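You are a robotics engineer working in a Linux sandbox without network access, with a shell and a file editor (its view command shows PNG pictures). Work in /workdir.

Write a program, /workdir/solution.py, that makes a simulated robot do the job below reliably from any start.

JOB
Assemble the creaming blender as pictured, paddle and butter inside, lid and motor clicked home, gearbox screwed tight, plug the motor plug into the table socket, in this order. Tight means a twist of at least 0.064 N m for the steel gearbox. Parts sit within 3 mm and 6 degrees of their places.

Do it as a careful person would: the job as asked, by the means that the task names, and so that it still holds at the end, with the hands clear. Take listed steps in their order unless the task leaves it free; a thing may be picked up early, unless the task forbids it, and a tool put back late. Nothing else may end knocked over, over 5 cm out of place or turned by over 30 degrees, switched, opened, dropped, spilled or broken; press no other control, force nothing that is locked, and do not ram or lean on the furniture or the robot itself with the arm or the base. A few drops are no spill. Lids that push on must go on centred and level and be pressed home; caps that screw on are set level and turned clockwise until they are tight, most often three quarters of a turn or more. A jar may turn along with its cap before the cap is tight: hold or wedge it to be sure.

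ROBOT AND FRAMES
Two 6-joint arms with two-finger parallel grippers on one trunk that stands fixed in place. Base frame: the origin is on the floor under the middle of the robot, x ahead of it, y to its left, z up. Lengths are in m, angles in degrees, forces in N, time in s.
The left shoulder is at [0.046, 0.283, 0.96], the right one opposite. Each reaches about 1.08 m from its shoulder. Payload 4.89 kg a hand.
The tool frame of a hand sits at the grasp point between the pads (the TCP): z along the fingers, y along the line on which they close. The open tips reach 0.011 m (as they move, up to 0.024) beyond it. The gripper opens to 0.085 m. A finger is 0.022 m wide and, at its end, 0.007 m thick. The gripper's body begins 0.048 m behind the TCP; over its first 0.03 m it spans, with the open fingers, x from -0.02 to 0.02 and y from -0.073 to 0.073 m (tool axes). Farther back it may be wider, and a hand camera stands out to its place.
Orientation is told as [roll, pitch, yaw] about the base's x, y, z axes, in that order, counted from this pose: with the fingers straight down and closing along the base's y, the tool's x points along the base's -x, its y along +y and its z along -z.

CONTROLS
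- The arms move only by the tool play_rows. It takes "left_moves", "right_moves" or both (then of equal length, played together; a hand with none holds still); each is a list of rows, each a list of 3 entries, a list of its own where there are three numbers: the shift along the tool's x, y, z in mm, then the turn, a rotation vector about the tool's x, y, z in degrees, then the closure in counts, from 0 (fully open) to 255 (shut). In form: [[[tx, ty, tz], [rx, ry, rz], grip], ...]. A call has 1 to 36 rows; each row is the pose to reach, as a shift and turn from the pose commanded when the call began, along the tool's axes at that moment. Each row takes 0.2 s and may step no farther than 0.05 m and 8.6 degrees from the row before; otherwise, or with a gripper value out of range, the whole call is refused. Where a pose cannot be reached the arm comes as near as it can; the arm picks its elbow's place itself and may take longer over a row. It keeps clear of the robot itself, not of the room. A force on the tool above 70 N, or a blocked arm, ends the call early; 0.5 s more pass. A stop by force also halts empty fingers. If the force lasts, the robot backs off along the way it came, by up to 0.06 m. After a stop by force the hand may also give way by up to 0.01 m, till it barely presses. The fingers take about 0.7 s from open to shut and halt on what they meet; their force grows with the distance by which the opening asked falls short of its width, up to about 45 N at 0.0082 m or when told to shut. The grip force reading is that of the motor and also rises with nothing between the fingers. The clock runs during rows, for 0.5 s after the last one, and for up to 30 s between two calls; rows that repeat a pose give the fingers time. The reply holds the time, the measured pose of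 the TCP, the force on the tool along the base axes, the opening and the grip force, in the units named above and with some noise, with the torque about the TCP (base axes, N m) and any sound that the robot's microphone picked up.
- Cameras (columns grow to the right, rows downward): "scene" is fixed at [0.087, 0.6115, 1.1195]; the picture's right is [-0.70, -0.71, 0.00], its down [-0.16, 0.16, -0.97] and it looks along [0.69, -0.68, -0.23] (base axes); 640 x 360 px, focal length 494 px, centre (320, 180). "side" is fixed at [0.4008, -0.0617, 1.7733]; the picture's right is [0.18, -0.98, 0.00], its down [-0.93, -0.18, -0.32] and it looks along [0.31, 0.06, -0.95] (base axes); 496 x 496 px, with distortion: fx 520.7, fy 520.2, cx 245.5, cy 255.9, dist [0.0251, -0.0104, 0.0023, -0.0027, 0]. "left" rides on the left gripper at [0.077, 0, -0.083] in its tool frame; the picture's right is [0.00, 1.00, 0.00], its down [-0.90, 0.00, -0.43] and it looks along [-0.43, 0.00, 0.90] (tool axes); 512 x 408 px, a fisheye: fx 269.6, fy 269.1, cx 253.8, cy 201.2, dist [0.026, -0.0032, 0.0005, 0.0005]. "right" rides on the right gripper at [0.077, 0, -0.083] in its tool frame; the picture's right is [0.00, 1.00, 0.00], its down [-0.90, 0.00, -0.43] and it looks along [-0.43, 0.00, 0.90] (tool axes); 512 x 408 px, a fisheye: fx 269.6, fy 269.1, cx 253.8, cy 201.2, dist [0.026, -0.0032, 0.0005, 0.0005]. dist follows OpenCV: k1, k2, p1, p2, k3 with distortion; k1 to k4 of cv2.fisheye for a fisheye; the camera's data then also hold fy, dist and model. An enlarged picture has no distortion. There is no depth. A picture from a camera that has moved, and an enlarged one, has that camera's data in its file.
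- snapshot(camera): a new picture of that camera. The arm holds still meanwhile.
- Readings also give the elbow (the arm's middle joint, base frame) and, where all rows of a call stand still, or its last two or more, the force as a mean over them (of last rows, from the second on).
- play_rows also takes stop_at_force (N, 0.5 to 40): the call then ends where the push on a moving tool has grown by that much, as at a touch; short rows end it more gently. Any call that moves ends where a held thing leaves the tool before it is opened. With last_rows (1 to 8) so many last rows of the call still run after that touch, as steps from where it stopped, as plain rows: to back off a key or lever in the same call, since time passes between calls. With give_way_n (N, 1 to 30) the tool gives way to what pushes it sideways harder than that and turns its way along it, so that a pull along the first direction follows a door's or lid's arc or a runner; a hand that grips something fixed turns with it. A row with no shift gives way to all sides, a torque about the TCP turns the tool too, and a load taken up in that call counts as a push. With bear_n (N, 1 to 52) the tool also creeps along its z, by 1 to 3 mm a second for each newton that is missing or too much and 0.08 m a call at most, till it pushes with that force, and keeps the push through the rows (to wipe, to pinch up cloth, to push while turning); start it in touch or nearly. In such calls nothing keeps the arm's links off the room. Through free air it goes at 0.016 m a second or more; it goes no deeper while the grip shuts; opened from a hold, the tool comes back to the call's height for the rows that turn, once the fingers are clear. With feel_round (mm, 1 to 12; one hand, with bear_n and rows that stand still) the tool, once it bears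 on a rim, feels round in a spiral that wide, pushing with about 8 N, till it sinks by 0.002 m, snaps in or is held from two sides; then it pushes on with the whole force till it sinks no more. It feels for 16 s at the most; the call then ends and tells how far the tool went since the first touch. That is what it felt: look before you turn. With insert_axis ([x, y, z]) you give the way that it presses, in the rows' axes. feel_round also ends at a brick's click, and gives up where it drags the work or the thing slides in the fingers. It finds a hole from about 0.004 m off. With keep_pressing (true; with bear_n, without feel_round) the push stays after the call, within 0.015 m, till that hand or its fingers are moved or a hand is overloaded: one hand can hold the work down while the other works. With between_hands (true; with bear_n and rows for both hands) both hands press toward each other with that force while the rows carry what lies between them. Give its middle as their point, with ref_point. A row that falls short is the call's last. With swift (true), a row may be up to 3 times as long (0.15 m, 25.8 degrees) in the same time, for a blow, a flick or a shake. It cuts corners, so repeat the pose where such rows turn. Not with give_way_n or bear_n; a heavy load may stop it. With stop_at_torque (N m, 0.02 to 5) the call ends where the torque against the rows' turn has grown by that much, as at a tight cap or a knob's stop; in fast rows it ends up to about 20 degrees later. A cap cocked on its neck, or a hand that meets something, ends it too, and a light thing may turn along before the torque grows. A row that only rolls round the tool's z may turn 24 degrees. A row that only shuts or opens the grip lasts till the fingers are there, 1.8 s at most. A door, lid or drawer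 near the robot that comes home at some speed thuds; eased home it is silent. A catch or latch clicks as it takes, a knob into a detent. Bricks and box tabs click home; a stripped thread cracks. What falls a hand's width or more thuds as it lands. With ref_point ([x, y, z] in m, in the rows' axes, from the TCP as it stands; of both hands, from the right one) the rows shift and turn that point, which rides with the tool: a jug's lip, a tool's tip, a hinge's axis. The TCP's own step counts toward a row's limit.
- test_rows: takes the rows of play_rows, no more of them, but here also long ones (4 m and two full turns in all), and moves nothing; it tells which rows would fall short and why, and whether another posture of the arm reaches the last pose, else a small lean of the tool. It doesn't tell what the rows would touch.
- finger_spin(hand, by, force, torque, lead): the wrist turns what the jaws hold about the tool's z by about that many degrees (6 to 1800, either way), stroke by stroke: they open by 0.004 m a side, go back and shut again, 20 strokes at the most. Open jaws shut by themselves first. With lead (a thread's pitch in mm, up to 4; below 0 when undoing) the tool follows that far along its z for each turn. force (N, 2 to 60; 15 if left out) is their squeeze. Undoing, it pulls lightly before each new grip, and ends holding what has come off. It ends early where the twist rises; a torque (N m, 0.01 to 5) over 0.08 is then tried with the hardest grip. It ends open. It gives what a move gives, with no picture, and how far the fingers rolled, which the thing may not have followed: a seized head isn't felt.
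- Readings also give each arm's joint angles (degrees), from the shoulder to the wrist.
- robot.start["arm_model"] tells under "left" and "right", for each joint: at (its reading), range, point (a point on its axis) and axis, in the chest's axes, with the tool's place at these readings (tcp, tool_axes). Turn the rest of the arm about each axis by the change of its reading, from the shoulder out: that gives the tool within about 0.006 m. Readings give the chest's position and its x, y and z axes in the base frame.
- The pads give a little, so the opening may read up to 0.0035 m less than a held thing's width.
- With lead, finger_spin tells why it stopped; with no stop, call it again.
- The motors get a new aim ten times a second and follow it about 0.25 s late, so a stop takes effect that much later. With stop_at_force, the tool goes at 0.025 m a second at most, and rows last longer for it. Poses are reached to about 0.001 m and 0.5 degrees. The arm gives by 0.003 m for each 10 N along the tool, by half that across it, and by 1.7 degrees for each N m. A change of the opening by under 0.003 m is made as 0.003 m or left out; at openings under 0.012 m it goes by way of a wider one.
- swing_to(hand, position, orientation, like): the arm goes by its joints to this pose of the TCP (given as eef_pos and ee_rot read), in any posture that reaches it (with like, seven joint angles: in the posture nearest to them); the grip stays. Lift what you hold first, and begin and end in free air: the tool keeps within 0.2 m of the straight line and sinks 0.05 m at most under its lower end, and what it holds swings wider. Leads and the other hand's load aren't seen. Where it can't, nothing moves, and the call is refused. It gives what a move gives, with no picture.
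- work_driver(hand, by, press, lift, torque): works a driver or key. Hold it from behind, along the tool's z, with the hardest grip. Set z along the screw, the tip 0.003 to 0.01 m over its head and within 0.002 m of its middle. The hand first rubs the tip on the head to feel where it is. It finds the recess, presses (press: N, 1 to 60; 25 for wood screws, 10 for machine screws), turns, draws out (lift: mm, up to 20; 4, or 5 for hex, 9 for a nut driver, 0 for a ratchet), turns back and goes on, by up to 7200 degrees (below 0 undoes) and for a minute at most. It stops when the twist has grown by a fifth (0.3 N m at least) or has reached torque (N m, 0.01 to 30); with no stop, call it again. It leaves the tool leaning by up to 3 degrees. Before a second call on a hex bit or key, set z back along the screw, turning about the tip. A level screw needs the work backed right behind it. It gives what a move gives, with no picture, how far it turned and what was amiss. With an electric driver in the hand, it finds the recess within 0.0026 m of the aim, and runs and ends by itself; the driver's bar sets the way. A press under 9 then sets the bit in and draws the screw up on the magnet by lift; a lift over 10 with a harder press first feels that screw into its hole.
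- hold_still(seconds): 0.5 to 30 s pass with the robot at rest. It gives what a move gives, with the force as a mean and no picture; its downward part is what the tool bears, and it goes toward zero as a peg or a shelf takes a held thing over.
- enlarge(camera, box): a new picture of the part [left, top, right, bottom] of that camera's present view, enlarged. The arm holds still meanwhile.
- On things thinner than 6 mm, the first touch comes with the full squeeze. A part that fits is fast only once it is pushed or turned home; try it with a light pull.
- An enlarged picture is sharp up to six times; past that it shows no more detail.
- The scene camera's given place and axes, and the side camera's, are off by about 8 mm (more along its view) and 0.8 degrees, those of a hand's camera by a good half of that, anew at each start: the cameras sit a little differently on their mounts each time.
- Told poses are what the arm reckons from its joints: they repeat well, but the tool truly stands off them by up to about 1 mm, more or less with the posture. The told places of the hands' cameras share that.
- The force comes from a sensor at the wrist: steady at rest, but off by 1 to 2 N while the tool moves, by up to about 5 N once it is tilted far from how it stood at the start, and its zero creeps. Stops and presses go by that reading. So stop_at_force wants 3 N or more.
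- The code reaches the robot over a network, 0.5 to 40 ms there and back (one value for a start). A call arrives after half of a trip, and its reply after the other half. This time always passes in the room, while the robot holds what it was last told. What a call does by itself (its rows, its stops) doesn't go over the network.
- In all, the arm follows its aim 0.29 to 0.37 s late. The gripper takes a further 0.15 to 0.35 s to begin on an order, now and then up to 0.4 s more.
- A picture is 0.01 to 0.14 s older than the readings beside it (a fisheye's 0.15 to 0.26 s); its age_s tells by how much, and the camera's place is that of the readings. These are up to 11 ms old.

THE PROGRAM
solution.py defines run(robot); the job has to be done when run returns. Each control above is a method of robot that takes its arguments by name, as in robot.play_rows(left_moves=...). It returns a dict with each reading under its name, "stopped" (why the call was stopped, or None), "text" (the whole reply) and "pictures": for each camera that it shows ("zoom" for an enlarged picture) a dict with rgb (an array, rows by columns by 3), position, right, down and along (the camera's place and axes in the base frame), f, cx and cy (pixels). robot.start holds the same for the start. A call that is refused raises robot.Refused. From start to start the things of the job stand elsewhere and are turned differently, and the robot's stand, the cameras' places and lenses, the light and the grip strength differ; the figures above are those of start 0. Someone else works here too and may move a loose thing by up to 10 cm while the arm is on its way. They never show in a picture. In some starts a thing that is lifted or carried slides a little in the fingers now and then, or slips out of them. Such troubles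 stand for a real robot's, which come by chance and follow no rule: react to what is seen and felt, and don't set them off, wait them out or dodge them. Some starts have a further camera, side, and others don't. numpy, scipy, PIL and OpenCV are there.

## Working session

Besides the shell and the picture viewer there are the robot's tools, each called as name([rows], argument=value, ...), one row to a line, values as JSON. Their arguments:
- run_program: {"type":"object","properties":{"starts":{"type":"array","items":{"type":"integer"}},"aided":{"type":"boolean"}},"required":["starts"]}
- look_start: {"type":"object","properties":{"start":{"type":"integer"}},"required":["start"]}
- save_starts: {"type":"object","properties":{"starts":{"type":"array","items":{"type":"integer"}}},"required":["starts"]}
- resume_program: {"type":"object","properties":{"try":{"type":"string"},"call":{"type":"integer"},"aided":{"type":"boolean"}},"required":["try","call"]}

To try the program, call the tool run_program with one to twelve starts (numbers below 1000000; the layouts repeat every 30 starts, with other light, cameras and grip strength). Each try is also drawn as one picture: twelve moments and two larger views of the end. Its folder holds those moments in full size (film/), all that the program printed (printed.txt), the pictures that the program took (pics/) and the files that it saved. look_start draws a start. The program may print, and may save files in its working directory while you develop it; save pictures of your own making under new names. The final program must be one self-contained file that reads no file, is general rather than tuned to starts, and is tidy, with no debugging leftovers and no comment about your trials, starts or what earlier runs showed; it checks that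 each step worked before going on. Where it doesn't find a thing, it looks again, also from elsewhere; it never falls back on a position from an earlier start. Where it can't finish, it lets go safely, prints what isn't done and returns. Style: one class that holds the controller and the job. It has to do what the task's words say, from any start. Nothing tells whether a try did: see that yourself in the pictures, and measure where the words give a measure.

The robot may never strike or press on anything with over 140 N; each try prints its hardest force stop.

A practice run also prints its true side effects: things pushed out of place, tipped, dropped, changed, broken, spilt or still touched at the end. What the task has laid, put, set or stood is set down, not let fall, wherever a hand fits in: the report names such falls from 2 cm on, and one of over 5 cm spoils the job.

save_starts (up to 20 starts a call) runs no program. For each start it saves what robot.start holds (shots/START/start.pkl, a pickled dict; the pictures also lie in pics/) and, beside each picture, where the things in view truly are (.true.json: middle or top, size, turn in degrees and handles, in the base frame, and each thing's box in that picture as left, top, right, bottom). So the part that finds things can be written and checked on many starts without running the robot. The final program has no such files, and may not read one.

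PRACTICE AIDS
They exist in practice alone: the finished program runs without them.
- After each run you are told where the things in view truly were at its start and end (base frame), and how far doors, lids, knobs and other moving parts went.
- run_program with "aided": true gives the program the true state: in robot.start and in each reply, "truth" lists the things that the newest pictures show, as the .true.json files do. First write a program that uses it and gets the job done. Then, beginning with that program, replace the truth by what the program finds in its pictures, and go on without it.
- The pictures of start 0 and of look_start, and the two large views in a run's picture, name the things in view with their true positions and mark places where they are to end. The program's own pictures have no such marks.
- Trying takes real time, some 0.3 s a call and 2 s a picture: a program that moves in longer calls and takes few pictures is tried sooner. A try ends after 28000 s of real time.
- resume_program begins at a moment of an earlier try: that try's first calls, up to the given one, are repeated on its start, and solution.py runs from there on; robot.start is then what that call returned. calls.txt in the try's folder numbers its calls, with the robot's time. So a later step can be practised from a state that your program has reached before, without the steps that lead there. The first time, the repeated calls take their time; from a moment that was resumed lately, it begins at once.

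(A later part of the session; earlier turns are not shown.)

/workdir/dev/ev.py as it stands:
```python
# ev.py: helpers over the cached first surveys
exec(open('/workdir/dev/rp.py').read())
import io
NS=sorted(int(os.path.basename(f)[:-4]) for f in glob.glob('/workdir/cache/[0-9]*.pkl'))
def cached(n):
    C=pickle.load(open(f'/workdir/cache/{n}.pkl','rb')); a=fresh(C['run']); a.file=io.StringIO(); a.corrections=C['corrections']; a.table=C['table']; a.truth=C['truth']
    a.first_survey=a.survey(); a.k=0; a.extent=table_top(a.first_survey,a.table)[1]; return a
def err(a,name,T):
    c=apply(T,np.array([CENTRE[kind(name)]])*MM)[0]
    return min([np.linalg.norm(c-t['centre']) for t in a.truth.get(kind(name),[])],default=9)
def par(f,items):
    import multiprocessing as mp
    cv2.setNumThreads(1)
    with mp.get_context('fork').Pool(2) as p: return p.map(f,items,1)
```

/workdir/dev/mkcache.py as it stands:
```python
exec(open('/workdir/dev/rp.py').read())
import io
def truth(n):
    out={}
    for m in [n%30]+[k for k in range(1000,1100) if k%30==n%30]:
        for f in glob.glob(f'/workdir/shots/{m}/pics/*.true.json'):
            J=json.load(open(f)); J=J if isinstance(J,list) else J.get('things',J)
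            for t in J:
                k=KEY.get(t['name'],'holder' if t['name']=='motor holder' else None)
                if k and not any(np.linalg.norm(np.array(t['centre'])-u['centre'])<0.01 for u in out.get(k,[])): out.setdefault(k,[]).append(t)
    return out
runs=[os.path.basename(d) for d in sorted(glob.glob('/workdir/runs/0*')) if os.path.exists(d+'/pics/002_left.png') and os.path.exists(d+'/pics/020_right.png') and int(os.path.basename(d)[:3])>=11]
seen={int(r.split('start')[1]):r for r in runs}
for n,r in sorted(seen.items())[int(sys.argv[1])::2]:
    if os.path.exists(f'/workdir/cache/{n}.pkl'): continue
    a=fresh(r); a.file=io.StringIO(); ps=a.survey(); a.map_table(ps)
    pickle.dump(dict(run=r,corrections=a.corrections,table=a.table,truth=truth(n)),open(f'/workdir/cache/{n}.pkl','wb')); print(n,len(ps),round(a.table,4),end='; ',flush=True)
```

View /tmp/a.png

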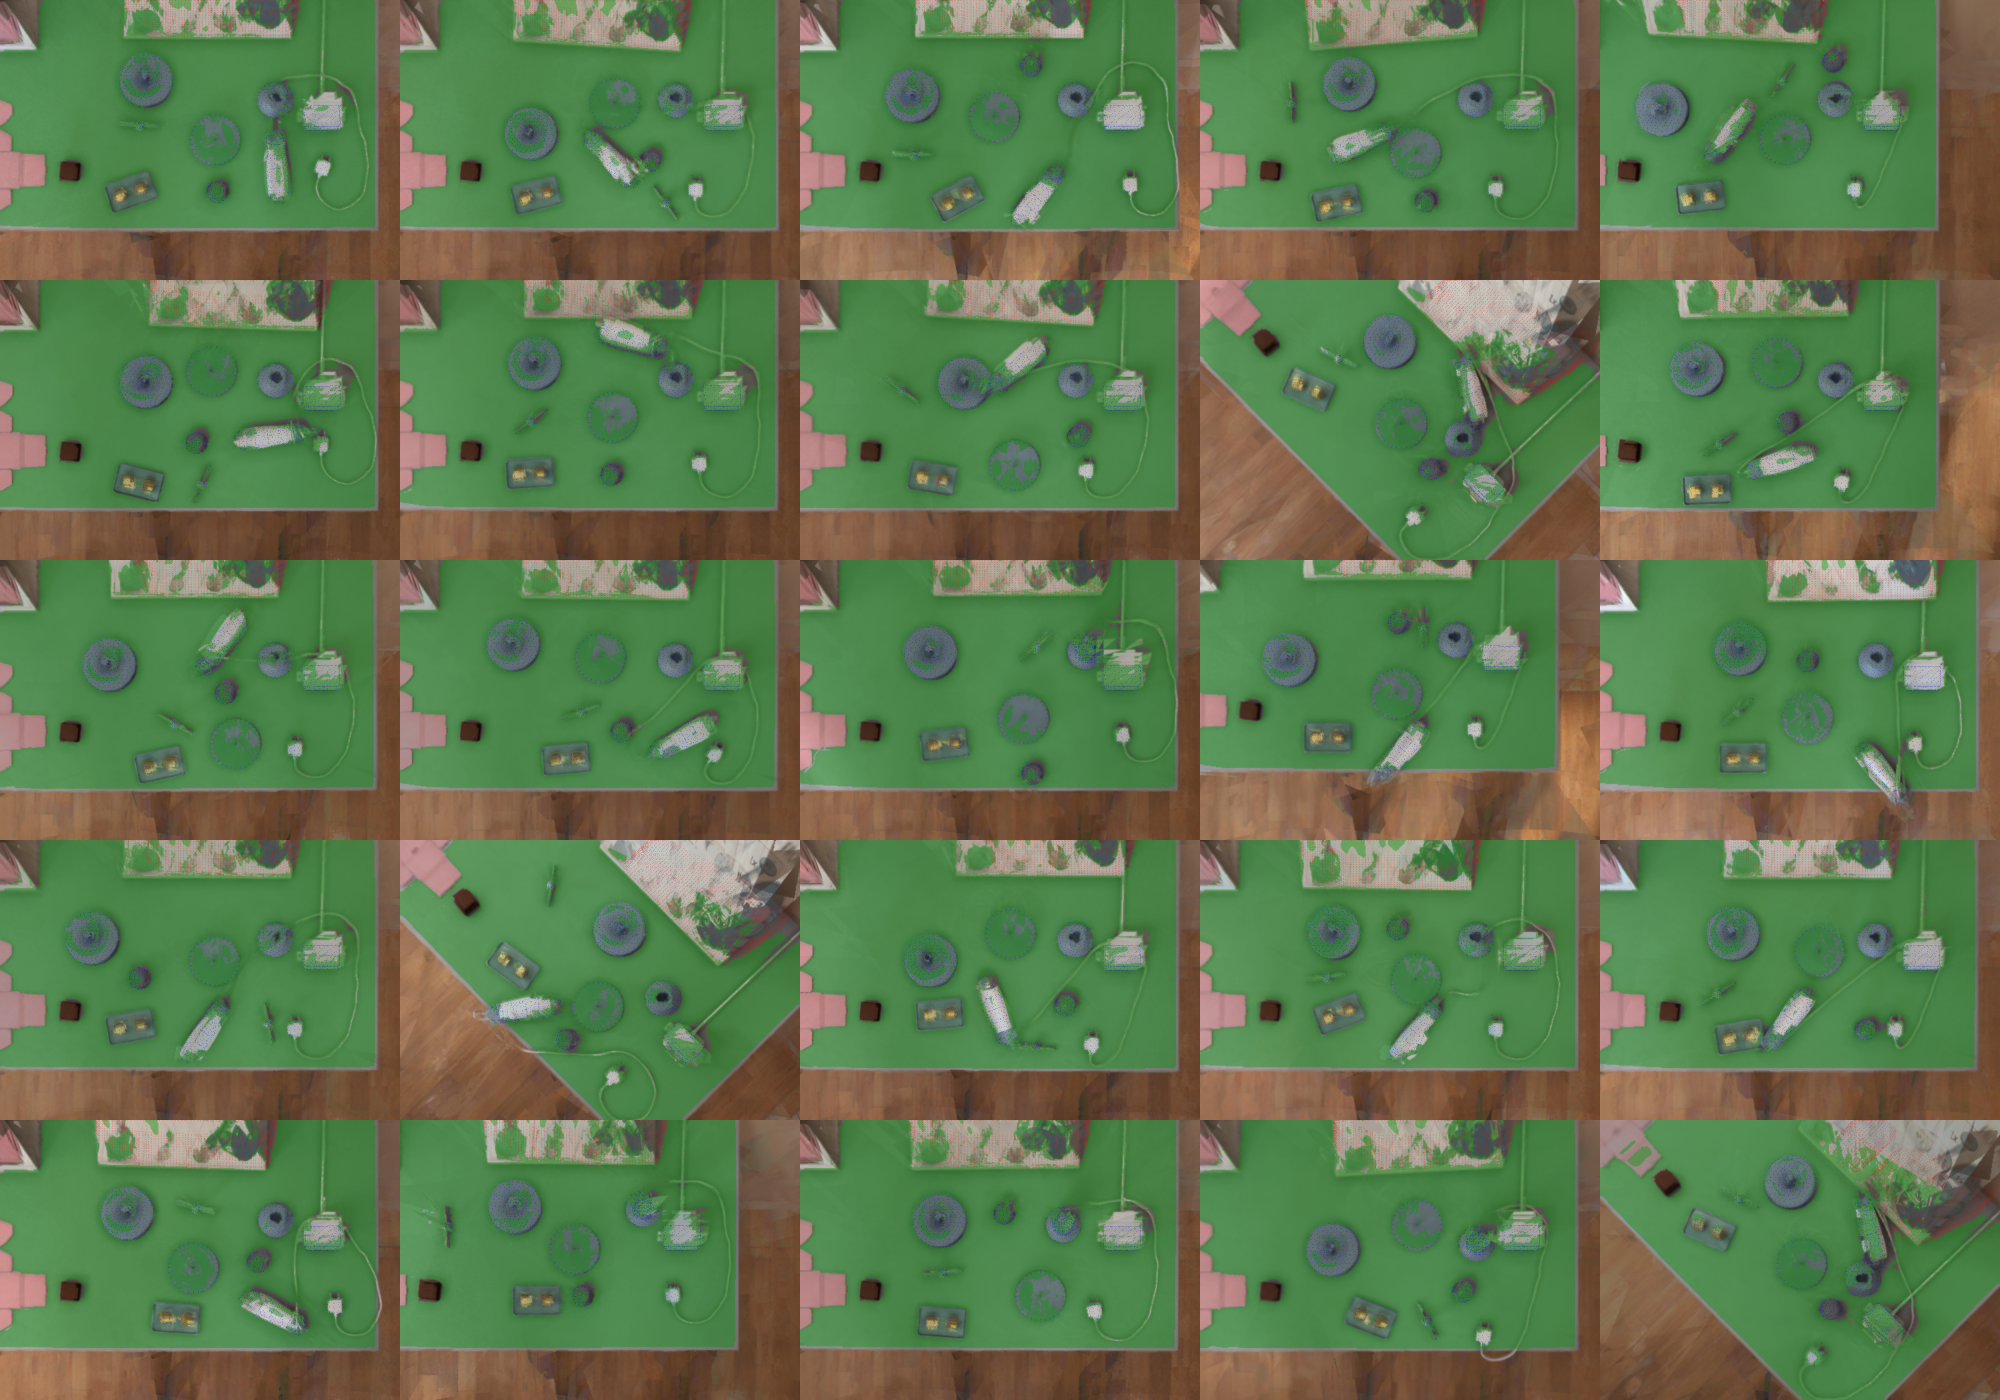

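```bash
cd /workdir; dev/build.sh dev
cat dev/lg.sh
```

```text
1678 ../solution.py
#!/bin/bash
# lg.sh RUN [from-step] [to-step]
f=$(ls -d /workdir/runs/*$1* | tail -1)/log.txt
awk -v a=${2:-1} -v b=${3:-99} '/=== step/{s=$5} s>=a && s<=b' $f | sed -E "s/reply \[.stopped in row ([0-9]+) \((left|right) hand\): the force on the tool changed[^]]*\]/touchstop \1/; s/; the commanded pose[^]]*//; s/RuntimeError//; s/ +/ /g; s/\[ /[/g; s/-0\. /0 /g; s/array//; s/ [0-9]+s / /" | uniq | cut -c1-170
```

run_program(starts=[1036,1070,1059,1042,1057,1080,1091,114,98], aided=true)

```text
start 1036: the program ran to its end; ended at 736 s after 332 calls; force stops 0; side effects: none; picture: runs/032_start1036/film.png
truly, at the start (base frame, m): round creaming tub middle [0.81, 0.02, 0.782], turned -90.0 degrees; creaming paddle middle [0.846, 0.209, 0.786], turned -93.0 degrees; butter cube middle [0.67, 0.256, 0.757], turned -66.0 degrees; butter cube middle [0.688, 0.205, 0.757], turned -75.0 degrees; creaming tub lid middle [0.957, 0.194, 0.757], turned -13.0 degrees; steel gearbox middle [0.681, 0.014, 0.763], turned -78.0 degrees; blender motor middle [0.744, -0.133, 0.765], turned -75.0 degrees; motor plug middle [0.749, -0.251, 0.749], turned -111.0 degrees; table socket middle [0.846, -0.245, 0.784], turned -90.0 degrees; butter plate middle [0.679, 0.231, 0.744], turned -71.0 degrees; brownie middle [0.73, 0.38, 0.752], turned -96.0 degrees; motor cord middle [0.831, -0.249, 0.752]; pink cake box right inner wall middle [0.733, 0.474, 0.741], turned to 0.0 degrees (shut 90.0, open 0.0)
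truly, at the end (base frame, m): round creaming tub middle [0.811, 0.021, 0.782], turned -91.0 degrees; creaming paddle middle [0.812, 0.021, 0.792], turned -112.0 degrees; butter cube middle [0.788, 0.031, 0.759], turned 67.0 degrees; butter cube middle [0.835, 0.013, 0.759], turned 159.0 degrees; creaming tub lid middle [0.811, 0.021, 0.832], turned -26.0 degrees; steel gearbox middle [0.811, 0.021, 0.852], turned 99.0 degrees; blender motor middle [0.811, 0.021, 0.954], turned -148.0 degrees; motor plug middle [0.827, -0.245, 0.784], turned -90.0 degrees; table socket middle [0.846, -0.245, 0.784], turned -90.0 degrees; pink cake box right front ear middle [0.661, 0.551, 0.741], turned to -0.0 degrees (shut 90.0, open 0.0); brownie middle [0.73, 0.38, 0.752], turned -96.0 degrees; pink cake box right inner wall middle [0.733, 0.474, 0.741], turned to 0.0 degrees (shut 90.0, open 0.0); pink cake box right wall top middle [0.733, 0.505, 0.741], turned to -0.0 degrees (shut 90.0, open 0.0); butter plate middle [0.679, 0.231, 0.744], turned -71.0 degrees; pink cake box right outer wall middle [0.733, 0.537, 0.741], turned to -0.0 degrees (shut 90.0, open 0.0)
truly, parts that move: pink cake box right inner wall turns from 90 (shut) to 0 (open) degrees: 0 at the start, 0 to 0 on the way, 0 at the end; pink cake box right wall top turns from 90 (shut) to 0 (open) degrees: -0 at the start, -0 to -0 on the way, -0 at the end; pink cake box right outer wall turns from 90 (shut) to 0 (open) degrees: -0 at the start, -0 to -0 on the way, -0 at the end; pink cake box right front ear turns from 90 (shut) to 0 (open) degrees: -0 at the start, -0 to -0 on the way, -0 at the end; pink cake box right lid wing turns from 90 (shut) to 0 (open) degrees: 0 at the start, 0 to 0 on the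 way, 0 at the end; pink cake box right back ear turns from 90 (shut) to 0 (open) degrees: 0 at the start, 0 to 0 on the way, 0 at the end
Could not find the parts: not found: paddle.
Could not fit the paddle: the tub is not where it was.
Could not fit the paddle: the paddle lies askew in the fingers.
Could not fit the paddle: the tub is not where it was.
The blender is assembled and plugged in.

start 1070: the program ran to its end; ended at 552 s after 257 calls; force stops 0; side effects: none; picture: runs/032_start1070/film.png
truly, at the start (base frame, m): round creaming tub middle [0.81, 0.096, 0.782], turned 91.0 degrees; creaming paddle middle [0.957, 0.103, 0.786], turned 144.0 degrees; butter cube middle [0.661, 0.333, 0.757], turned -79.0 degrees; butter cube middle [0.667, 0.28, 0.757], turned -88.0 degrees; creaming tub lid middle [0.883, 0.402, 0.757], turned 179.0 degrees; steel gearbox middle [1.004, -0.024, 0.763], turned 174.0 degrees; blender motor middle [0.821, 0.235, 0.766], turned -136.0 degrees; motor plug middle [0.697, -0.08, 0.749], turned -90.0 degrees; table socket middle [0.846, -0.145, 0.784], turned -90.0 degrees; brownie middle [0.73, 0.48, 0.752], turned -96.0 degrees; butter plate middle [0.664, 0.306, 0.744], turned -84.0 degrees; pink cake box right inner wall middle [0.733, 0.574, 0.741], turned to 0.0 degrees (shut 90.0, open 0.0); pink cake box right wall top middle [0.733, 0.605, 0.741], turned to -0.0 degrees (shut 90.0, open 0.0); pink cake box right outer wall middle [0.733, 0.637, 0.741], turned to -0.0 degrees (shut 90.0, open 0.0); pink cake box right front ear middle [0.661, 0.651, 0.741], turned to -0.0 degrees (shut 90.0, open 0.0)
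truly, at the end (base frame, m): round creaming tub middle [0.808, 0.097, 0.782], turned 78.0 degrees; creaming paddle middle [0.808, 0.096, 0.792], turned 127.0 degrees; butter cube middle [0.787, 0.081, 0.759], turned 126.0 degrees; butter cube middle [0.83, 0.112, 0.759], turned -144.0 degrees; creaming tub lid middle [0.808, 0.097, 0.832], turned 138.0 degrees; steel gearbox middle [0.808, 0.097, 0.852], turned -9.0 degrees; blender motor middle [0.808, 0.097, 0.954], turned 93.0 degrees; motor plug middle [0.827, -0.145, 0.784], turned -90.0 degrees; table socket middle [0.846, -0.145, 0.784], turned -90.0 degrees; butter plate middle [0.664, 0.306, 0.744], turned -84.0 degrees; brownie middle [0.73, 0.48, 0.752], turned -96.0 degrees
truly, parts that move: pink cake box right inner wall turns from 90 (shut) to 0 (open) degrees: 0 at the start, 0 to 0 on the way, 0 at the end; pink cake box right wall top turns from 90 (shut) to 0 (open) degrees: -0 at the start, -0 to -0 on the way, -0 at the end; pink cake box right outer wall turns from 90 (shut) to 0 (open) degrees: -0 at the start, -0 to -0 on the way, -0 at the end; pink cake box right front ear turns from 90 (shut) to 0 (open) degrees: -0 at the start, -0 to -0 on the way, -0 at the end; pink cake box right back ear turns from 90 (shut) to 0 (open) degrees: 0 at the start, 0 to 0 on the way, 0 at the end; pink cake box right lid wing turns from 90 (shut) to 0 (open) degrees: 0 at the start, 0 to 0 on the way, 0 at the end
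Could not click the lid on: the lid slipped out of the fingers.
Could not click the motor in: the motor slipped out of the fingers.
The blender is assembled and plugged in.

start 1059: the program ran to its end; ended at 384 s after 189 calls; force stops 0; side effects: none; picture: runs/032_start1059/film.png
truly, at the start (base frame, m): round creaming tub middle [0.79, 0.077, 0.782], turned -90.0 degrees; creaming paddle middle [0.939, 0.069, 0.786], turned -106.0 degrees; butter cube middle [0.666, 0.146, 0.757], turned -89.0 degrees; butter cube middle [0.662, 0.093, 0.757], turned -98.0 degrees; creaming tub lid middle [0.925, 0.242, 0.757], turned -93.0 degrees; steel gearbox middle [0.805, -0.085, 0.763], turned -107.0 degrees; blender motor middle [0.678, -0.126, 0.766], turned -37.0 degrees; motor plug middle [0.705, -0.277, 0.749], turned -88.0 degrees; table socket middle [0.846, -0.245, 0.784], turned -90.0 degrees; brownie middle [0.73, 0.38, 0.752], turned -96.0 degrees; motor cord middle [0.752, -0.271, 0.751]; butter plate middle [0.664, 0.119, 0.744], turned -94.0 degrees; pink cake box right inner wall middle [0.733, 0.474, 0.741], turned to 0.0 degrees (shut 90.0, open 0.0)
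truly, at the end (base frame, m): round creaming tub middle [0.79, 0.075, 0.782], turned -96.0 degrees; creaming paddle middle [0.791, 0.075, 0.792], turned -116.0 degrees; butter cube middle [0.815, 0.063, 0.759], turned -26.0 degrees; butter cube middle [0.766, 0.088, 0.759], turned 64.0 degrees; creaming tub lid middle [0.79, 0.075, 0.832], turned -108.0 degrees; steel gearbox middle [0.79, 0.075, 0.852], turned 88.0 degrees; blender motor middle [0.79, 0.075, 0.954], turned 157.0 degrees; motor plug middle [0.827, -0.245, 0.784], turned -90.0 degrees; table socket middle [0.846, -0.245, 0.784], turned -90.0 degrees; pink cake box right front ear middle [0.661, 0.551, 0.741], turned to -0.0 degrees (shut 90.0, open 0.0); brownie middle [0.73, 0.38, 0.752], turned -96.0 degrees; pink cake box right inner wall middle [0.733, 0.474, 0.741], turned to 0.0 degrees (shut 90.0, open 0.0); pink cake box right wall top middle [0.733, 0.505, 0.741], turned to -0.0 degrees (shut 90.0, open 0.0); pink cake box right outer wall middle [0.733, 0.537, 0.741], turned to -0.0 degrees (shut 90.0, open 0.0)
truly, parts that move: pink cake box right inner wall turns from 90 (shut) to 0 (open) degrees: 0 at the start, 0 to 0 on the way, 0 at the end; pink cake box right wall top turns from 90 (shut) to 0 (open) degrees: -0 at the start, -0 to -0 on the way, -0 at the end; pink cake box right outer wall turns from 90 (shut) to 0 (open) degrees: -0 at the start, -0 to -0 on the way, -0 at the end; pink cake box right front ear turns from 90 (shut) to 0 (open) degrees: -0 at the start, -0 to -0 on the way, -0 at the end; pink cake box right lid wing turns from 90 (shut) to 0 (open) degrees: 0 at the start, 0 to 0 on the way, 0 at the end; pink cake box right back ear turns from 90 (shut)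 to 0 (open) degrees: 0 at the start, 0 to 0 on the way, 0 at the end
The blender is assembled and plugged in.

start 1042: the program ran to its end; ended at 422 s after 212 calls; force stops 0; side effects: none; picture: runs/032_start1042/film.png
truly, at the start (base frame, m): round creaming tub middle [0.816, 0.028, 0.782], turned -87.0 degrees; creaming paddle middle [0.806, 0.231, 0.786], turned -53.0 degrees; butter cube middle [0.674, 0.262, 0.757], turned -82.0 degrees; butter cube middle [0.677, 0.208, 0.757], turned -91.0 degrees; creaming tub lid middle [0.949, 0.223, 0.757], turned -73.0 degrees; steel gearbox middle [0.671, 0.031, 0.763], turned -107.0 degrees; blender motor middle [1.003, -0.017, 0.766], turned 169.0 degrees; motor plug middle [0.711, -0.188, 0.749], turned -86.0 degrees; table socket middle [0.846, -0.245, 0.784], turned -90.0 degrees; motor cord middle [0.851, -0.235, 0.751]; motor holder middle [0.91, -0.13, 0.75], turned -90.0 degrees; butter plate middle [0.675, 0.235, 0.744], turned -87.0 degrees
truly, at the end (base frame, m): round creaming tub middle [0.818, 0.027, 0.782], turned -89.0 degrees; creaming paddle middle [0.818, 0.027, 0.792], turned -71.0 degrees; butter cube middle [0.793, 0.018, 0.759], turned -161.0 degrees; butter cube middle [0.844, 0.036, 0.759], turned -71.0 degrees; creaming tub lid middle [0.818, 0.027, 0.832], turned -92.0 degrees; steel gearbox middle [0.818, 0.027, 0.852], turned 78.0 degrees; blender motor middle [0.818, 0.027, 0.954], turned -151.0 degrees; motor plug middle [0.828, -0.245, 0.784], turned -90.0 degrees; table socket middle [0.846, -0.245, 0.784], turned -90.0 degrees; pink cake box right front ear middle [0.661, 0.551, 0.741], turned to -0.0 degrees (shut 90.0, open 0.0);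 brownie middle [0.73, 0.38, 0.752], turned -96.0 degrees; pink cake box right inner wall middle [0.733, 0.474, 0.741], turned to 0.0 degrees (shut 90.0, open 0.0); pink cake box right wall top middle [0.733, 0.505, 0.741], turned to -0.0 degrees (shut 90.0, open 0.0); butter plate middle [0.675, 0.235, 0.744], turned -87.0 degrees; pink cake box right outer wall middle [0.733, 0.537, 0.741], turned to -0.0 degrees (shut 90.0, open 0.0)
truly, parts that move: pink cake box right inner wall turns from 90 (shut) to 0 (open) degrees: 0 at the start, 0 to 0 on the way, 0 at the end; pink cake box right wall top turns from 90 (shut) to 0 (open) degrees: -0 at the start, -0 to -0 on the way, -0 at the end; pink cake box right outer wall turns from 90 (shut) to 0 (open) degrees: -0 at the start, -0 to -0 on the way, -0 at the end; pink cake box right front ear turns from 90 (shut) to 0 (open) degrees: -0 at the start, -0 to -0 on the way, -0 at the end; pink cake box right back ear turns from 90 (shut) to 0 (open) degrees: 0 at the start, 0 to 0 on the way, 0 at the end; pink cake box right lid wing turns from 90 (shut) to 0 (open) degrees: 0 at the start, 0 to 0 on the way, 0 at the end
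Could not click the lid on: the lid slipped out of the fingers.
The blender is assembled and plugged in.

start 1057: the program ran to its end; ended at 610 s after 288 calls; force stops 0; side effects: none; picture: runs/032_start1057/film.png
truly, at the start (base frame, m): round creaming tub middle [0.81, 0.02, 0.782], turned -90.0 degrees; creaming paddle middle [0.815, 0.241, 0.786], turned 100.0 degrees; butter cube middle [0.713, 0.237, 0.757], turned -64.0 degrees; butter cube middle [0.733, 0.186, 0.757], turned -73.0 degrees; creaming tub lid middle [0.926, 0.223, 0.757], turned -86.0 degrees; steel gearbox middle [0.936, 0.065, 0.763], turned 146.0 degrees; blender motor middle [0.683, 0.018, 0.765], turned 40.0 degrees; motor plug middle [0.697, -0.18, 0.749], turned -90.0 degrees; table socket middle [0.846, -0.245, 0.784], turned -90.0 degrees; brownie middle [0.73, 0.38, 0.752], turned -96.0 degrees; butter plate middle [0.723, 0.211, 0.744], turned -69.0 degrees; pink cake box right inner wall middle [0.733, 0.474, 0.741], turned to 0.0 degrees (shut 90.0, open 0.0); motor cord middle [0.798, -0.229, 0.75]; pink cake box right wall top middle [0.733, 0.505, 0.741], turned to -0.0 degrees (shut 90.0, open 0.0); pink cake box right front ear middle [0.661, 0.551, 0.741], turned to -0.0 degrees (shut 90.0, open 0.0)
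truly, at the end (base frame, m): round creaming tub middle [0.826, 0.04, 0.782], turned -106.0 degrees; creaming paddle middle [0.826, 0.04, 0.792], turned 64.0 degrees; butter cube middle [0.85, 0.027, 0.759], turned -25.0 degrees; butter cube middle [0.802, 0.049, 0.759], turned 65.0 degrees; creaming tub lid middle [0.826, 0.04, 0.832], turned -115.0 degrees; steel gearbox middle [0.826, 0.04, 0.852], turned -8.0 degrees; blender motor middle [0.826, 0.04, 0.954], turned 126.0 degrees; motor plug middle [0.827, -0.245, 0.784], turned -90.0 degrees; table socket middle [0.846, -0.245, 0.784], turned -90.0 degrees; pink cake box right front ear middle [0.661, 0.551, 0.741], turned to -0.0 degrees (shut 90.0, open 0.0); brownie middle [0.73, 0.38, 0.752], turned -96.0 degrees; pink cake box right inner wall middle [0.733, 0.474, 0.741], turned to 0.0 degrees (shut 90.0, open 0.0); pink cake box right wall top middle [0.733, 0.505, 0.741], turned to -0.0 degrees (shut 90.0, open 0.0); pink cake box right outer wall middle [0.733, 0.537, 0.741], turned to -0.0 degrees (shut 90.0, open 0.0)
truly, parts that move: pink cake box right inner wall turns from 90 (shut) to 0 (open) degrees: 0 at the start, 0 to 0 on the way, 0 at the end; pink cake box right wall top turns from 90 (shut) to 0 (open) degrees: -0 at the start, -0 to -0 on the way, -0 at the end; pink cake box right front ear turns from 90 (shut) to 0 (open) degrees: -0 at the start, -0 to -0 on the way, -0 at the end; pink cake box right outer wall turns from 90 (shut) to 0 (open) degrees: -0 at the start, -0 to -0 on the way, -0 at the end; pink cake box right back ear turns from 90 (shut) to 0 (open) degrees: 0 at the start, 0 to 0 on the way, 0 at the end; pink cake box right lid wing turns from 90 (shut) to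 0 (open) degrees: 0 at the start, 0 to 0 on the way, 0 at the end
Could not click the lid on: the lid slipped out of the fingers.
  return fnb._ureduce(a, func=_nanmedian, keepdims=keepdims,
Could not click the motor in: the gearbox is not where it was.
Could not click the motor in: the left hand was stopped: stopped in row 12 (left hand): the arm was blocked (forearm on something outside); the commanded pose is now the measured one.
The blender is assembled and plugged in.

start 1080: the program ran to its end; ended at 342 s after 184 calls; force stops 0; side effects: none; picture: runs/032_start1080/film.png
truly, at the start (base frame, m): round creaming tub middle [0.766, 0.04, 0.782], turned -86.0 degrees; creaming paddle middle [0.78, 0.215, 0.786], turned -49.0 degrees; butter cube middle [0.664, 0.228, 0.757], turned -84.0 degrees; butter cube middle [0.665, 0.174, 0.757], turned -93.0 degrees; creaming tub lid middle [0.936, 0.209, 0.757], turned -83.0 degrees; steel gearbox middle [0.907, 0.041, 0.763], turned 100.0 degrees; blender motor middle [0.627, -0.147, 0.765], turned -62.0 degrees; motor plug middle [0.711, -0.225, 0.749], turned -82.0 degrees; table socket middle [0.846, -0.245, 0.784], turned -90.0 degrees; butter plate middle [0.664, 0.201, 0.744], turned -89.0 degrees; motor cord middle [0.742, -0.247, 0.751]; brownie middle [0.73, 0.38, 0.752], turned -96.0 degrees; pink cake box right inner wall middle [0.733, 0.474, 0.741], turned to 0.0 degrees (shut 90.0, open 0.0); pink cake box right wall top middle [0.733, 0.505, 0.741], turned to -0.0 degrees (shut 90.0, open 0.0); pink cake box right front ear middle [0.661, 0.551, 0.741], turned to -0.0 degrees (shut 90.0, open 0.0); pink cake box right outer wall middle [0.733, 0.537, 0.741],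 turned to -0.0 degrees (shut 90.0, open 0.0)
truly, at the end (base frame, m): round creaming tub middle [0.76, 0.039, 0.782], turned -91.0 degrees; creaming paddle middle [0.76, 0.039, 0.792], turned -65.0 degrees; butter cube middle [0.736, 0.028, 0.759], turned -156.0 degrees; butter cube middle [0.785, 0.051, 0.759], turned -67.0 degrees; creaming tub lid middle [0.76, 0.039, 0.832], turned -102.0 degrees; steel gearbox middle [0.76, 0.039, 0.852], turned -158.0 degrees; blender motor middle [0.76, 0.039, 0.954], turned 159.0 degrees; motor plug middle [0.827, -0.245, 0.784], turned -90.0 degrees; table socket middle [0.846, -0.245, 0.784], turned -90.0 degrees; pink cake box right front ear middle [0.661, 0.551, 0.741], turned to -0.0 degrees (shut 90.0, open 0.0); brownie middle [0.73, 0.38, 0.752], turned -96.0 degrees; pink cake box right inner wall middle [0.733, 0.474, 0.741], turned to 0.0 degrees (shut 90.0, open 0.0); pink cake box right wall top middle [0.733, 0.505, 0.741], turned to -0.0 degrees (shut 90.0, open 0.0); pink cake box right outer wall middle [0.733, 0.537, 0.741], turned to -0.0 degrees (shut 90.0, open 0.0); butter plate middle [0.664, 0.201, 0.744], turned -89.0 degrees
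truly, parts that move: pink cake box right inner wall turns from 90 (shut) to 0 (open) degrees: 0 at the start, 0 to 0 on the way, 0 at the end; pink cake box right wall top turns from 90 (shut) to 0 (open) degrees: -0 at the start, -0 to -0 on the way, -0 at the end; pink cake box right front ear turns from 90 (shut) to 0 (open) degrees: -0 at the start, -0 to -0 on the way, -0 at the end; pink cake box right outer wall turns from 90 (shut) to 0 (open) degrees: -0 at the start, -0 to -0 on the way, -0 at the end; pink cake box right back ear turns from 90 (shut) to 0 (open) degrees: 0 at the start, 0 to 0 on the way, 0 at the end; pink cake box right lid wing turns from 90 (shut) to 0 (open) degrees: 0 at the start, 0 to 0 on the way, 0 at the end
The blender is assembled and plugged in.

start 1091: the program ran to its end; ended at 464 s after 212 calls; force stops 0; side effects: none; picture: runs/032_start1091/film.png
truly, at the start (base frame, m): round creaming tub middle [0.836, 0.123, 0.782], turned -180.0 degrees; creaming paddle middle [0.89, 0.44, 0.786], turned -178.0 degrees; butter cube middle [0.707, 0.245, 0.757], turned -85.0 degrees; butter cube middle [0.707, 0.191, 0.757], turned -94.0 degrees; creaming tub lid middle [0.939, 0.272, 0.757], turned -88.0 degrees; steel gearbox middle [0.719, 0.102, 0.763], turned -50.0 degrees; blender motor middle [0.936, -0.048, 0.838], turned -83.0 degrees; motor plug middle [0.731, -0.123, 0.749], turned -83.0 degrees; table socket middle [0.846, -0.145, 0.784], turned -90.0 degrees; butter plate middle [0.707, 0.218, 0.744], turned -90.0 degrees; brownie middle [0.73, 0.48, 0.752], turned -96.0 degrees
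truly, at the end (base frame, m): round creaming tub middle [0.838, 0.125, 0.782], turned 178.0 degrees; creaming paddle middle [0.839, 0.125, 0.792], turned 158.0 degrees; butter cube middle [0.828, 0.1, 0.759], turned -113.0 degrees; butter cube middle [0.85, 0.149, 0.759], turned 67.0 degrees; creaming tub lid middle [0.838, 0.125, 0.832], turned -102.0 degrees; steel gearbox middle [0.838, 0.125, 0.852], turned 129.0 degrees; blender motor middle [0.838, 0.125, 0.954], turned -72.0 degrees; motor plug middle [0.827, -0.145, 0.784], turned -90.0 degrees; table socket middle [0.846, -0.145, 0.784], turned -90.0 degrees; brownie middle [0.73, 0.48, 0.752], turned -96.0 degrees
truly, parts that move: pink cake box right inner wall turns from 90 (shut) to 0 (open) degrees: 0 at the start, 0 to 0 on the way, 0 at the end; pink cake box right lid wing turns from 90 (shut) to 0 (open) degrees: 0 at the start, 0 to 0 on the way, 0 at the end; pink cake box right back ear turns from 90 (shut) to 0 (open) degrees: 0 at the start, 0 to 0 on the way, 0 at the end; pink cake box right wall top turns from 90 (shut) to 0 (open) degrees: -0 at the start, -0 to -0 on the way, -0 at the end; pink cake box right outer wall turns from 90 (shut) to 0 (open) degrees: -0 at the start, -0 to -0 on the way, -0 at the end; pink cake box right front ear turns from 90 (shut) to 0 (open) degrees: -0 at the start, -0 to -0 on the way, -0 at the end
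Could not find the parts: not found: paddle.
The blender is assembled and plugged in.

start 114: the program ran to its end; ended at 352 s after 184 calls; force stops 0; side effects: none; picture: runs/032_start114/film.png
truly, at the start (base frame, m): round creaming tub middle [0.801, 0.055, 0.782], turned 54.0 degrees; creaming paddle middle [0.963, 0.211, 0.786], turned 65.0 degrees; butter cube middle [0.897, 0.312, 0.757], turned -108.0 degrees; butter cube middle [0.876, 0.262, 0.757], turned -117.0 degrees; creaming tub lid middle [1.004, 0.083, 0.757], turned 139.0 degrees; steel gearbox middle [0.687, -0.019, 0.763], turned -114.0 degrees; blender motor middle [0.883, -0.115, 0.766], turned 96.0 degrees; motor plug middle [0.579, 0.014, 0.749], turned -134.0 degrees; table socket middle [0.637, -0.135, 0.784], turned -135.0 degrees; motor cord middle [0.691, -0.123, 0.752]; butter plate middle [0.886, 0.287, 0.744], turned -113.0 degrees
truly, at the end (base frame, m): round creaming tub middle [0.8, 0.054, 0.782], turned 52.0 degrees; creaming paddle middle [0.8, 0.054, 0.792], turned 47.0 degrees; butter cube middle [0.781, 0.072, 0.759], turned 48.0 degrees; butter cube middle [0.82, 0.036, 0.759], turned 138.0 degrees; creaming tub lid middle [0.8, 0.054, 0.832], turned 138.0 degrees; steel gearbox middle [0.8, 0.054, 0.852], turned 77.0 degrees; blender motor middle [0.8, 0.054, 0.954], turned 175.0 degrees; motor plug middle [0.624, -0.122, 0.784], turned -135.0 degrees; table socket middle [0.637, -0.135, 0.784], turned -135.0 degrees
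truly, parts that move: pink cake box right inner wall turns from 90 (shut) to 0 (open) degrees: 0 at the start, 0 to 0 on the way, 0 at the end; pink cake box right wall top turns from 90 (shut) to 0 (open) degrees: -0 at the start, -0 to -0 on the way, -0 at the end; pink cake box right outer wall turns from 90 (shut) to 0 (open) degrees: -0 at the start, -0 to -0 on the way, -0 at the end; pink cake box right back ear turns from 90 (shut) to 0 (open) degrees: 0 at the start, 0 to 0 on the way, 0 at the end; pink cake box right lid wing turns from 90 (shut) to 0 (open) degrees: 0 at the start, 0 to 0 on the way, 0 at the end; pink cake box right front ear turns from 90 (shut) to 0 (open) degrees: -0 at the start, -0 to -0 on the way, -0 at the end
The blender is assembled and plugged in.

start 98: the program ran to its end; ended at 372 s after 186 calls; force stops 0; side effects: none; picture: runs/032_start98/film.png
truly, at the start (base frame, m): round creaming tub middle [0.881, 0.01, 0.782], turned 10.0 degrees; creaming paddle middle [0.776, 0.263, 0.786], turned -57.0 degrees; butter cube middle [0.663, 0.235, 0.757], turned -75.0 degrees; butter cube middle [0.673, 0.182, 0.757], turned -84.0 degrees; creaming tub lid middle [0.923, 0.225, 0.757], turned 159.0 degrees; steel gearbox middle [0.686, -0.106, 0.763], turned 86.0 degrees; blender motor middle [0.711, 0.089, 0.766], turned 56.0 degrees; motor plug middle [0.697, -0.18, 0.749], turned -90.0 degrees; table socket middle [0.846, -0.245, 0.784], turned -90.0 degrees; butter plate middle [0.668, 0.209, 0.744], turned -80.0 degrees; brownie middle [0.73, 0.38, 0.752], turned -96.0 degrees; pink cake box right inner wall middle [0.733, 0.474, 0.741], turned to 0.0 degrees (shut 90.0, open 0.0);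 pink cake box right wall top middle [0.733, 0.505, 0.741], turned to -0.0 degrees (shut 90.0, open 0.0); pink cake box right front ear middle [0.661, 0.551, 0.741], turned to -0.0 degrees (shut 90.0, open 0.0); pink cake box right outer wall middle [0.733, 0.537, 0.741], turned to -0.0 degrees (shut 90.0, open 0.0)
truly, at the end (base frame, m): round creaming tub middle [0.858, 0.042, 0.782], turned -8.0 degrees; creaming paddle middle [0.858, 0.042, 0.792], turned -48.0 degrees; butter cube middle [0.838, 0.024, 0.759], turned -138.0 degrees; butter cube middle [0.877, 0.06, 0.759], turned 41.0 degrees; creaming tub lid middle [0.858, 0.042, 0.832], turned 139.0 degrees; steel gearbox middle [0.858, 0.042, 0.852], turned -83.0 degrees; blender motor middle [0.858, 0.042, 0.954], turned -155.0 degrees; motor plug middle [0.827, -0.245, 0.784], turned -90.0 degrees; table socket middle [0.846, -0.245, 0.784], turned -90.0 degrees; pink cake box right front ear middle [0.661, 0.551, 0.741], turned to -0.0 degrees (shut 90.0, open 0.0); brownie middle [0.73, 0.38, 0.752], turned -96.0 degrees; pink cake box right inner wall middle [0.733, 0.474, 0.741], turned to 0.0 degrees (shut 90.0, open 0.0); pink cake box right wall top middle [0.733, 0.505, 0.741], turned to -0.0 degrees (shut 90.0, open 0.0); butter plate middle [0.668, 0.209, 0.744], turned -80.0 degrees; pink cake box right outer wall middle [0.733, 0.537, 0.741], turned to -0.0 degrees (shut 90.0, open 0.0)
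truly, parts that move: pink cake box right inner wall turns from 90 (shut) to 0 (open) degrees: 0 at the start, 0 to 0 on the way, 0 at the end; pink cake box right wall top turns from 90 (shut) to 0 (open) degrees: -0 at the start, -0 to -0 on the way, -0 at the end; pink cake box right front ear turns from 90 (shut) to 0 (open) degrees: -0 at the start, -0 to -0 on the way, -0 at the end; pink cake box right outer wall turns from 90 (shut) to 0 (open) degrees: -0 at the start, -0 to -0 on the way, -0 at the end; pink cake box right back ear turns from 90 (shut) to 0 (open) degrees: 0 at the start, 0 to 0 on the way, 0 at the end; pink cake box right lid wing turns from 90 (shut) to 0 (open) degrees: 0 at the start, 0 to 0 on the way, 0 at the end
The blender is assembled and plugged in.
```

```bash
cd /workdir; dev/lg.sh 032_start1057 5 8 | grep -v "detect \(holder\|plug\|socket\)"; for r in 1070 1042; do echo; dev/lg.sh 032_start$r 5 5 | head -12; done
```

```text
#81 === step 5 click the lid on
#81 grip lid 0.78 ('left', ([4., 69., 35., 104., 90., 4.]), 0)
#84 measure lid q 0.62 moved [1.3 0. -1.4] [0 0. -0.] ERR [0.3 0.1 -2.2] tilt 0.0/0
#87 grasp lid 0.0414 36.6
#88 reply ['stopped in row 6 (left hand): the held thing left the tool] [0.8, -0.3, 0.0]
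#88 DROP lid [0.926 0.222 0.828]
#88 !!! ('the lid slipped out of the fingers')
#107 survey 12
#107 detect tub 2 [0.52 0.11] 0 0
#107 detect lid 12 [0.44 0.16 0.15 0.15] 0 0
#107 detect gearbox 24 [0.45 0.37 0.25 0.25] 0 0
#107 detect motor 3 [0.64 0.22 0.09] 1 92
#107 grip lid 0.67 ('left', ([3., 68., 36., 105., 90., 3.]), 0)
#109 measure lid q 0.63 moved [1.5 0.4 -1.2] [0 0. -0.] ERR [0.4 0 -1.6] tilt 0.0/0
#112 grasp lid 0.0414 37.0
#113 lifted [-0.5, -1.1, -1.0] [0.16, -0.06, 0.0] [0. 0. 1.]
#115 held lid q 0.69 moved [0 0.3 -0.3] [0. 0.1 -0.1] ERR [0.8 -0.6 -1.1] tilt 0.3/0
#117 measure tub q 0.91 moved [1.2 0.1 0. ] [0 0. 0.] ERR [0.2 -0.8 -0.8] tilt 0.0/0
#119 held lid q 0.66 moved [-0.3 -0.2 0.2] [0.1 0. -0.1] ERR [1. -0.6 -1.4] tilt 0.3/0
#122 touchstop 18 [0.9, -0.3, 1.4]
#122 touch lid 1.0
#123 reply ['heard: snap'] [-4.9, 1.8, 24.8]
#123 press 26 -0.4 True
#127 measure lid q 0.65 moved [0.3 -0.1 -0.1] [0. 0 0.] ERR [0.6 -0.8 -1.4] tilt 0.0/0
#127 === step 6 set the gearbox on
#127 grip gearbox 3.06 ('left', ([15., 78., 20., 106., 96., -145.]), 10)
#129 measure gearbox q 0.69 moved [0 -0.4 -0.9] [0. 0 0.] ERR [-0.7 -0.8 -1.2] tilt 0.0/0
#132 grasp gearbox 0.0529 36.4
#133 lifted [0.5, -1.8, -1.8] [0.27, 0.06, 0.04] [0. 0. 1.]
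#135 held gearbox q 0.75 moved [-0.2 0.6 0.1] [0.2 0.5 0.1] ERR [-0.2 -1. -1.3] tilt 0.5/0
#137 measure lid q 0.61 moved [-0.8 -0.6 -0.6] [0 0. -0.] ERR [-0.3 -1.4 -2. ] tilt 0.0/0
#139 held gearbox q 0.69 moved [0.3 0. 0. ] [-0.1 0.1 0 ] ERR [0.1 -0.6 -1.2] tilt 0.3/0
#142 touchstop 14 [-0.3, 0.0, 0.7]
#142 touch gearbox 4.2
#146 measure gearbox q 0.71 moved [-0.3 -0.3 1.3] [0. 0 0.] ERR [0.4 -0.7 -0.7] tilt 0.0/0
#146 === step 7 screw the gearbox tight
#149 measure gearbox q 0.80 moved [-0.7 0.3 0.2] [0 0 0.] ERR [-0.3 -0.5 -0.5] tilt 0.0/0
#152 grasp gearbox 0.0522 36.6
#153 roll None [-0.09, -0.02, 0.05] [0.0004 -0.0005 -0.0025] 210.10000000000002
#154 reply ['stopped in row 6 (left hand): the torque grew by the amount asked] [1.0, -0.9, 1.6]
#154 roll stopped in row 6 (left hand): the torque grew by the amount asked] [0.0003 -0.0005 -0.0029] 185.5
#155 roll [0.15, 0.05, 0.14] 0.01
#157 === step 8 click the motor in
#157 grip motor 1.43 ('left', ([26., 51., 70., 112., 102., -12.]), 16)
#159 measure motor q 0.77 moved [0.1 -0.2 -0.5] [0.3 0.4 -0.1] ERR [1.2 -0.6 -0.2] tilt 92.5/92
#162 grasp motor 0.0529 36.7
#163 lifted [-1.6, -1.5, -6.1] [0.14, 0.19, -0.14] [0.76 -0.65 -0.05]
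#165 held motor q 0.59 moved [3.4 0.3 12.6] [0 30.3 -0.4] ERR [-0.3 0.1 -0.1] tilt 30.2/30
#167 measure gearbox q 0.00 moved [0. 0. 0.] [0. 0 0.] ERR [0.7 -7.5 -0.5] tilt 0.0/0
#170 detect gearbox 20 [0. 0. 0. 0.] 0 0
#170 !!! ('the gearbox is not where it was')
#172 held motor q 0.60 moved [-0.5 0 0.9] [0 0.9 -0.1] ERR [0.1 -0.3 -1.7] tilt 93.4/92
#175 touchstop 9 [0.4, -0.6, -1.8]
#196 survey 12
#196 detect gearbox 3 [0.49 0.28 0.27] 0 0
#196 detect motor 4 [0.6 0.22 0.12 0.12] 1 92
#196 grip motor 1.93 ('left', ([25., 49., 76., 121., 102., -17.]), 12)
#198 measure motor q 0.73 moved [-0.4 0.3 -0.3] [0 0 -0.2] ERR [0.4 -0.7 -0.1] tilt 92.0/92
#201 grasp motor 0.0529 36.7
#202 lifted [-1.7, -1.7, -5.5] [0.13, 0.14, -0.15] [0.73 -0.68 -0.03]
#204 held motor q 0.76 moved [9.3 0.1 20.1] [0.1 51.9 0.3] ERR [0.9 -0.4 -1.1] tilt 52.2/51
#205 reply ['the left forearm leant on something, up to 51 N', 'stops so far: 1', 'stopped in row 12 (left hand): the arm was blocked (forearm on something outside)] [2.2
#205 !!! ('the left hand was stopped: stopped in row 12 (left hand): the arm was blocked (forearm on something outside)
#206 reply ['stops so far: 1'] [0.9, -1.1, -4.4]
#207 held motor q 0.86 moved [1.4 -0.1 1.4] [0 1.5 -0.1] ERR [-0.3 0.1 -3.5] tilt 93.5/91
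#208 reply ['stops so far: 1'] [0.9, -1.8, -5.0]
#209 reply ['stops so far: 1'] [0.9, -1.4, -4.0]
#210 reply ['stops so far: 1', "stopped in row 10 (left hand): the force on the tool changed by as much as was asked] [1.8, -1.5, -2.9]
#211 reply ['stops so far: 1'] [1.5, -1.2, -0.2]
#212 reply ['stops so far: 1'] [1.3, -2.0, -0.5]
#213 reply ['stops so far: 1'] [0.9, -1.2, -0.2]
#216 reply ['stops so far: 1'] [0.3, -1.3, -0.4]
#219 reply ['stops so far: 1'] [-0.1, -0.3, 0.3]
#222 reply ['stops so far: 1'] [0.2, -1.5, -0.6]
#225 reply ['stops so far: 1'] [0.0, -0.5, 0.0]
#228 reply ['stops so far: 1'] [0.7, -0.9, 0.3]
#231 reply ['stops so far: 1'] [-0.5, -0.9, 0.2]
#231 survey 12
#231 detect gearbox 3 [0.47 0.28 0.26] 0 0
#231 detect motor 4 [0.63 0.23 0.15 0.13] 1 92
#231 grip motor 1.27 ('left', ([26., 52., 70., 112., 103., -14.]), 16)
#232 reply ['stops so far: 1'] [-0.2, -0.3, 1.4]
#233 measure motor q 0.80 moved [0.2 -0.3 -0.8] [0.3 0.3 -0.1] ERR [0.8 -1.4 -0.7] tilt 92.4/92
#234 reply ['stops so far: 1'] [0.0, -0.4, 0.9]
#235 reply ['stops so far: 1'] [1.0, -0.8, 1.0]
#236 reply ['stops so far: 1'] [0.4, -0.9, 0.8]
#236 grasp motor 0.0529 36.7
#237 reply ['stops so far: 1'] [0.4, -1.4, -3.7]
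#237 lifted [0.4, -1.4, -3.7] [0.18, 0.1, 0.02] [0.75 -0.66 -0.04]
#238 reply ['stops so far: 1'] [2.3, -0.9, -4.9]
#239 held motor q 0.52 moved [1. 0.5 1.1] [0. -0.5 0.2] ERR [0.2 -0.1 0.2] tilt 0.6/0
#240 reply ['stops so far: 1'] [1.6, -1.3, -5.4]
#241 measure gearbox q 0.60 moved [-0.9 0.2 0 ] [0. 0. 0.] ERR [-0.9 -0.1 -0.1] tilt 0.0/0
#242 reply ['stops so far: 1'] [1.0, -0.8, -4.6]
#243 held motor q 0.56 moved [-0.2 -0.3 0.4] [0.1 0.4 -0.1] ERR [0.1 -0.2 -0.4] tilt 0.5/0
#243 measure gearbox q 0.50 moved [0.5 -0.1 -0.3] [0. 0. -0.] ERR [-0.4 -0.1 -0.4] tilt 0.0/0
#244 reply ['stops so far: 1'] [1.9, -1.5, -4.8]
#245 reply ['stops so far: 1', "stopped in row 17 (left hand): the force on the tool changed by as much as was asked] [1.7, -1.3, -2.4]
#245 touch motor 1.5
#246 reply ['heard: snap', 'stops so far: 1'] [3.7, -1.1, 20.5]
#246 press 26 0.2 True
#247 reply ['stops so far: 1'] [1.7, -0.8, -0.1]
#248 reply ['stops so far: 1'] [1.9, -1.2, -0.2]
#249 reply ['stops so far: 1'] [2.0, -1.2, 0.0]
#250 measure motor q 0.56 moved [0.1 0.2 0.4] [0. 0 0.] ERR [-0.3 0.1 0. ] tilt 0.0/0

#114 === step 5 click the lid on
#114 grip lid 0.59 ('left', ([-8., 57., 58., 115., 90., 2.]), 0)
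#116 measure lid q 0.62 moved [1.9 1.3 -0.3] [0. 0. -0.] ERR [1.6 1.1 -1.5] tilt 0.0/0
#119 grasp lid 0.0413 42.7
#120 reply ['stopped in row 5 (left hand): the held thing left the tool] [-0.7, -1.2, -0.3]
#120 DROP lid [0.885 0.403 0.828]
#120 !!! ('the lid slipped out of the fingers')
#139 survey 12
#139 detect tub 3 [0.49 0.1 0.08] 0 0
#139 detect holder 6 [0.38 0.18 0.18 0.17] 0 0
#139 detect lid 12 [0.45 0.45 0.18 0.18] 0 0
#139 detect gearbox 24 [0.45 0.34 0.26 0.25] 0 0

#80 === step 5 click the lid on
#80 grip lid 0.73 ('left', ([4., 66., 44., 120., 89., -6.]), 10)
#82 measure lid q 0.54 moved [1.3 -0.1 -0.9] [0. 0. 0.] ERR [1.3 -0.3 -1. ] tilt 0.0/0
#85 grasp lid 0.042 42.3
#86 lifted [0.0, 0.4, -0.6] [-0.09, -0.01, -0.03] [0.01 0 1. ]
#87 reply ['heard: thud', 'stopped in row 6 (left hand): the held thing left the tool] [0.2, 0.1, 0.7]
#87 DROP lid [0.914 0.132 0.909]
#87 !!! ('the lid slipped out of the fingers')
#106 survey 12
#106 detect tub 1 [0.55] 0 0
#106 detect holder 5 [0.41 0.2 0.2 0.18] 0 0
#106 detect lid 9 [0.48 0.15 0.14 0.14] 0 0
```

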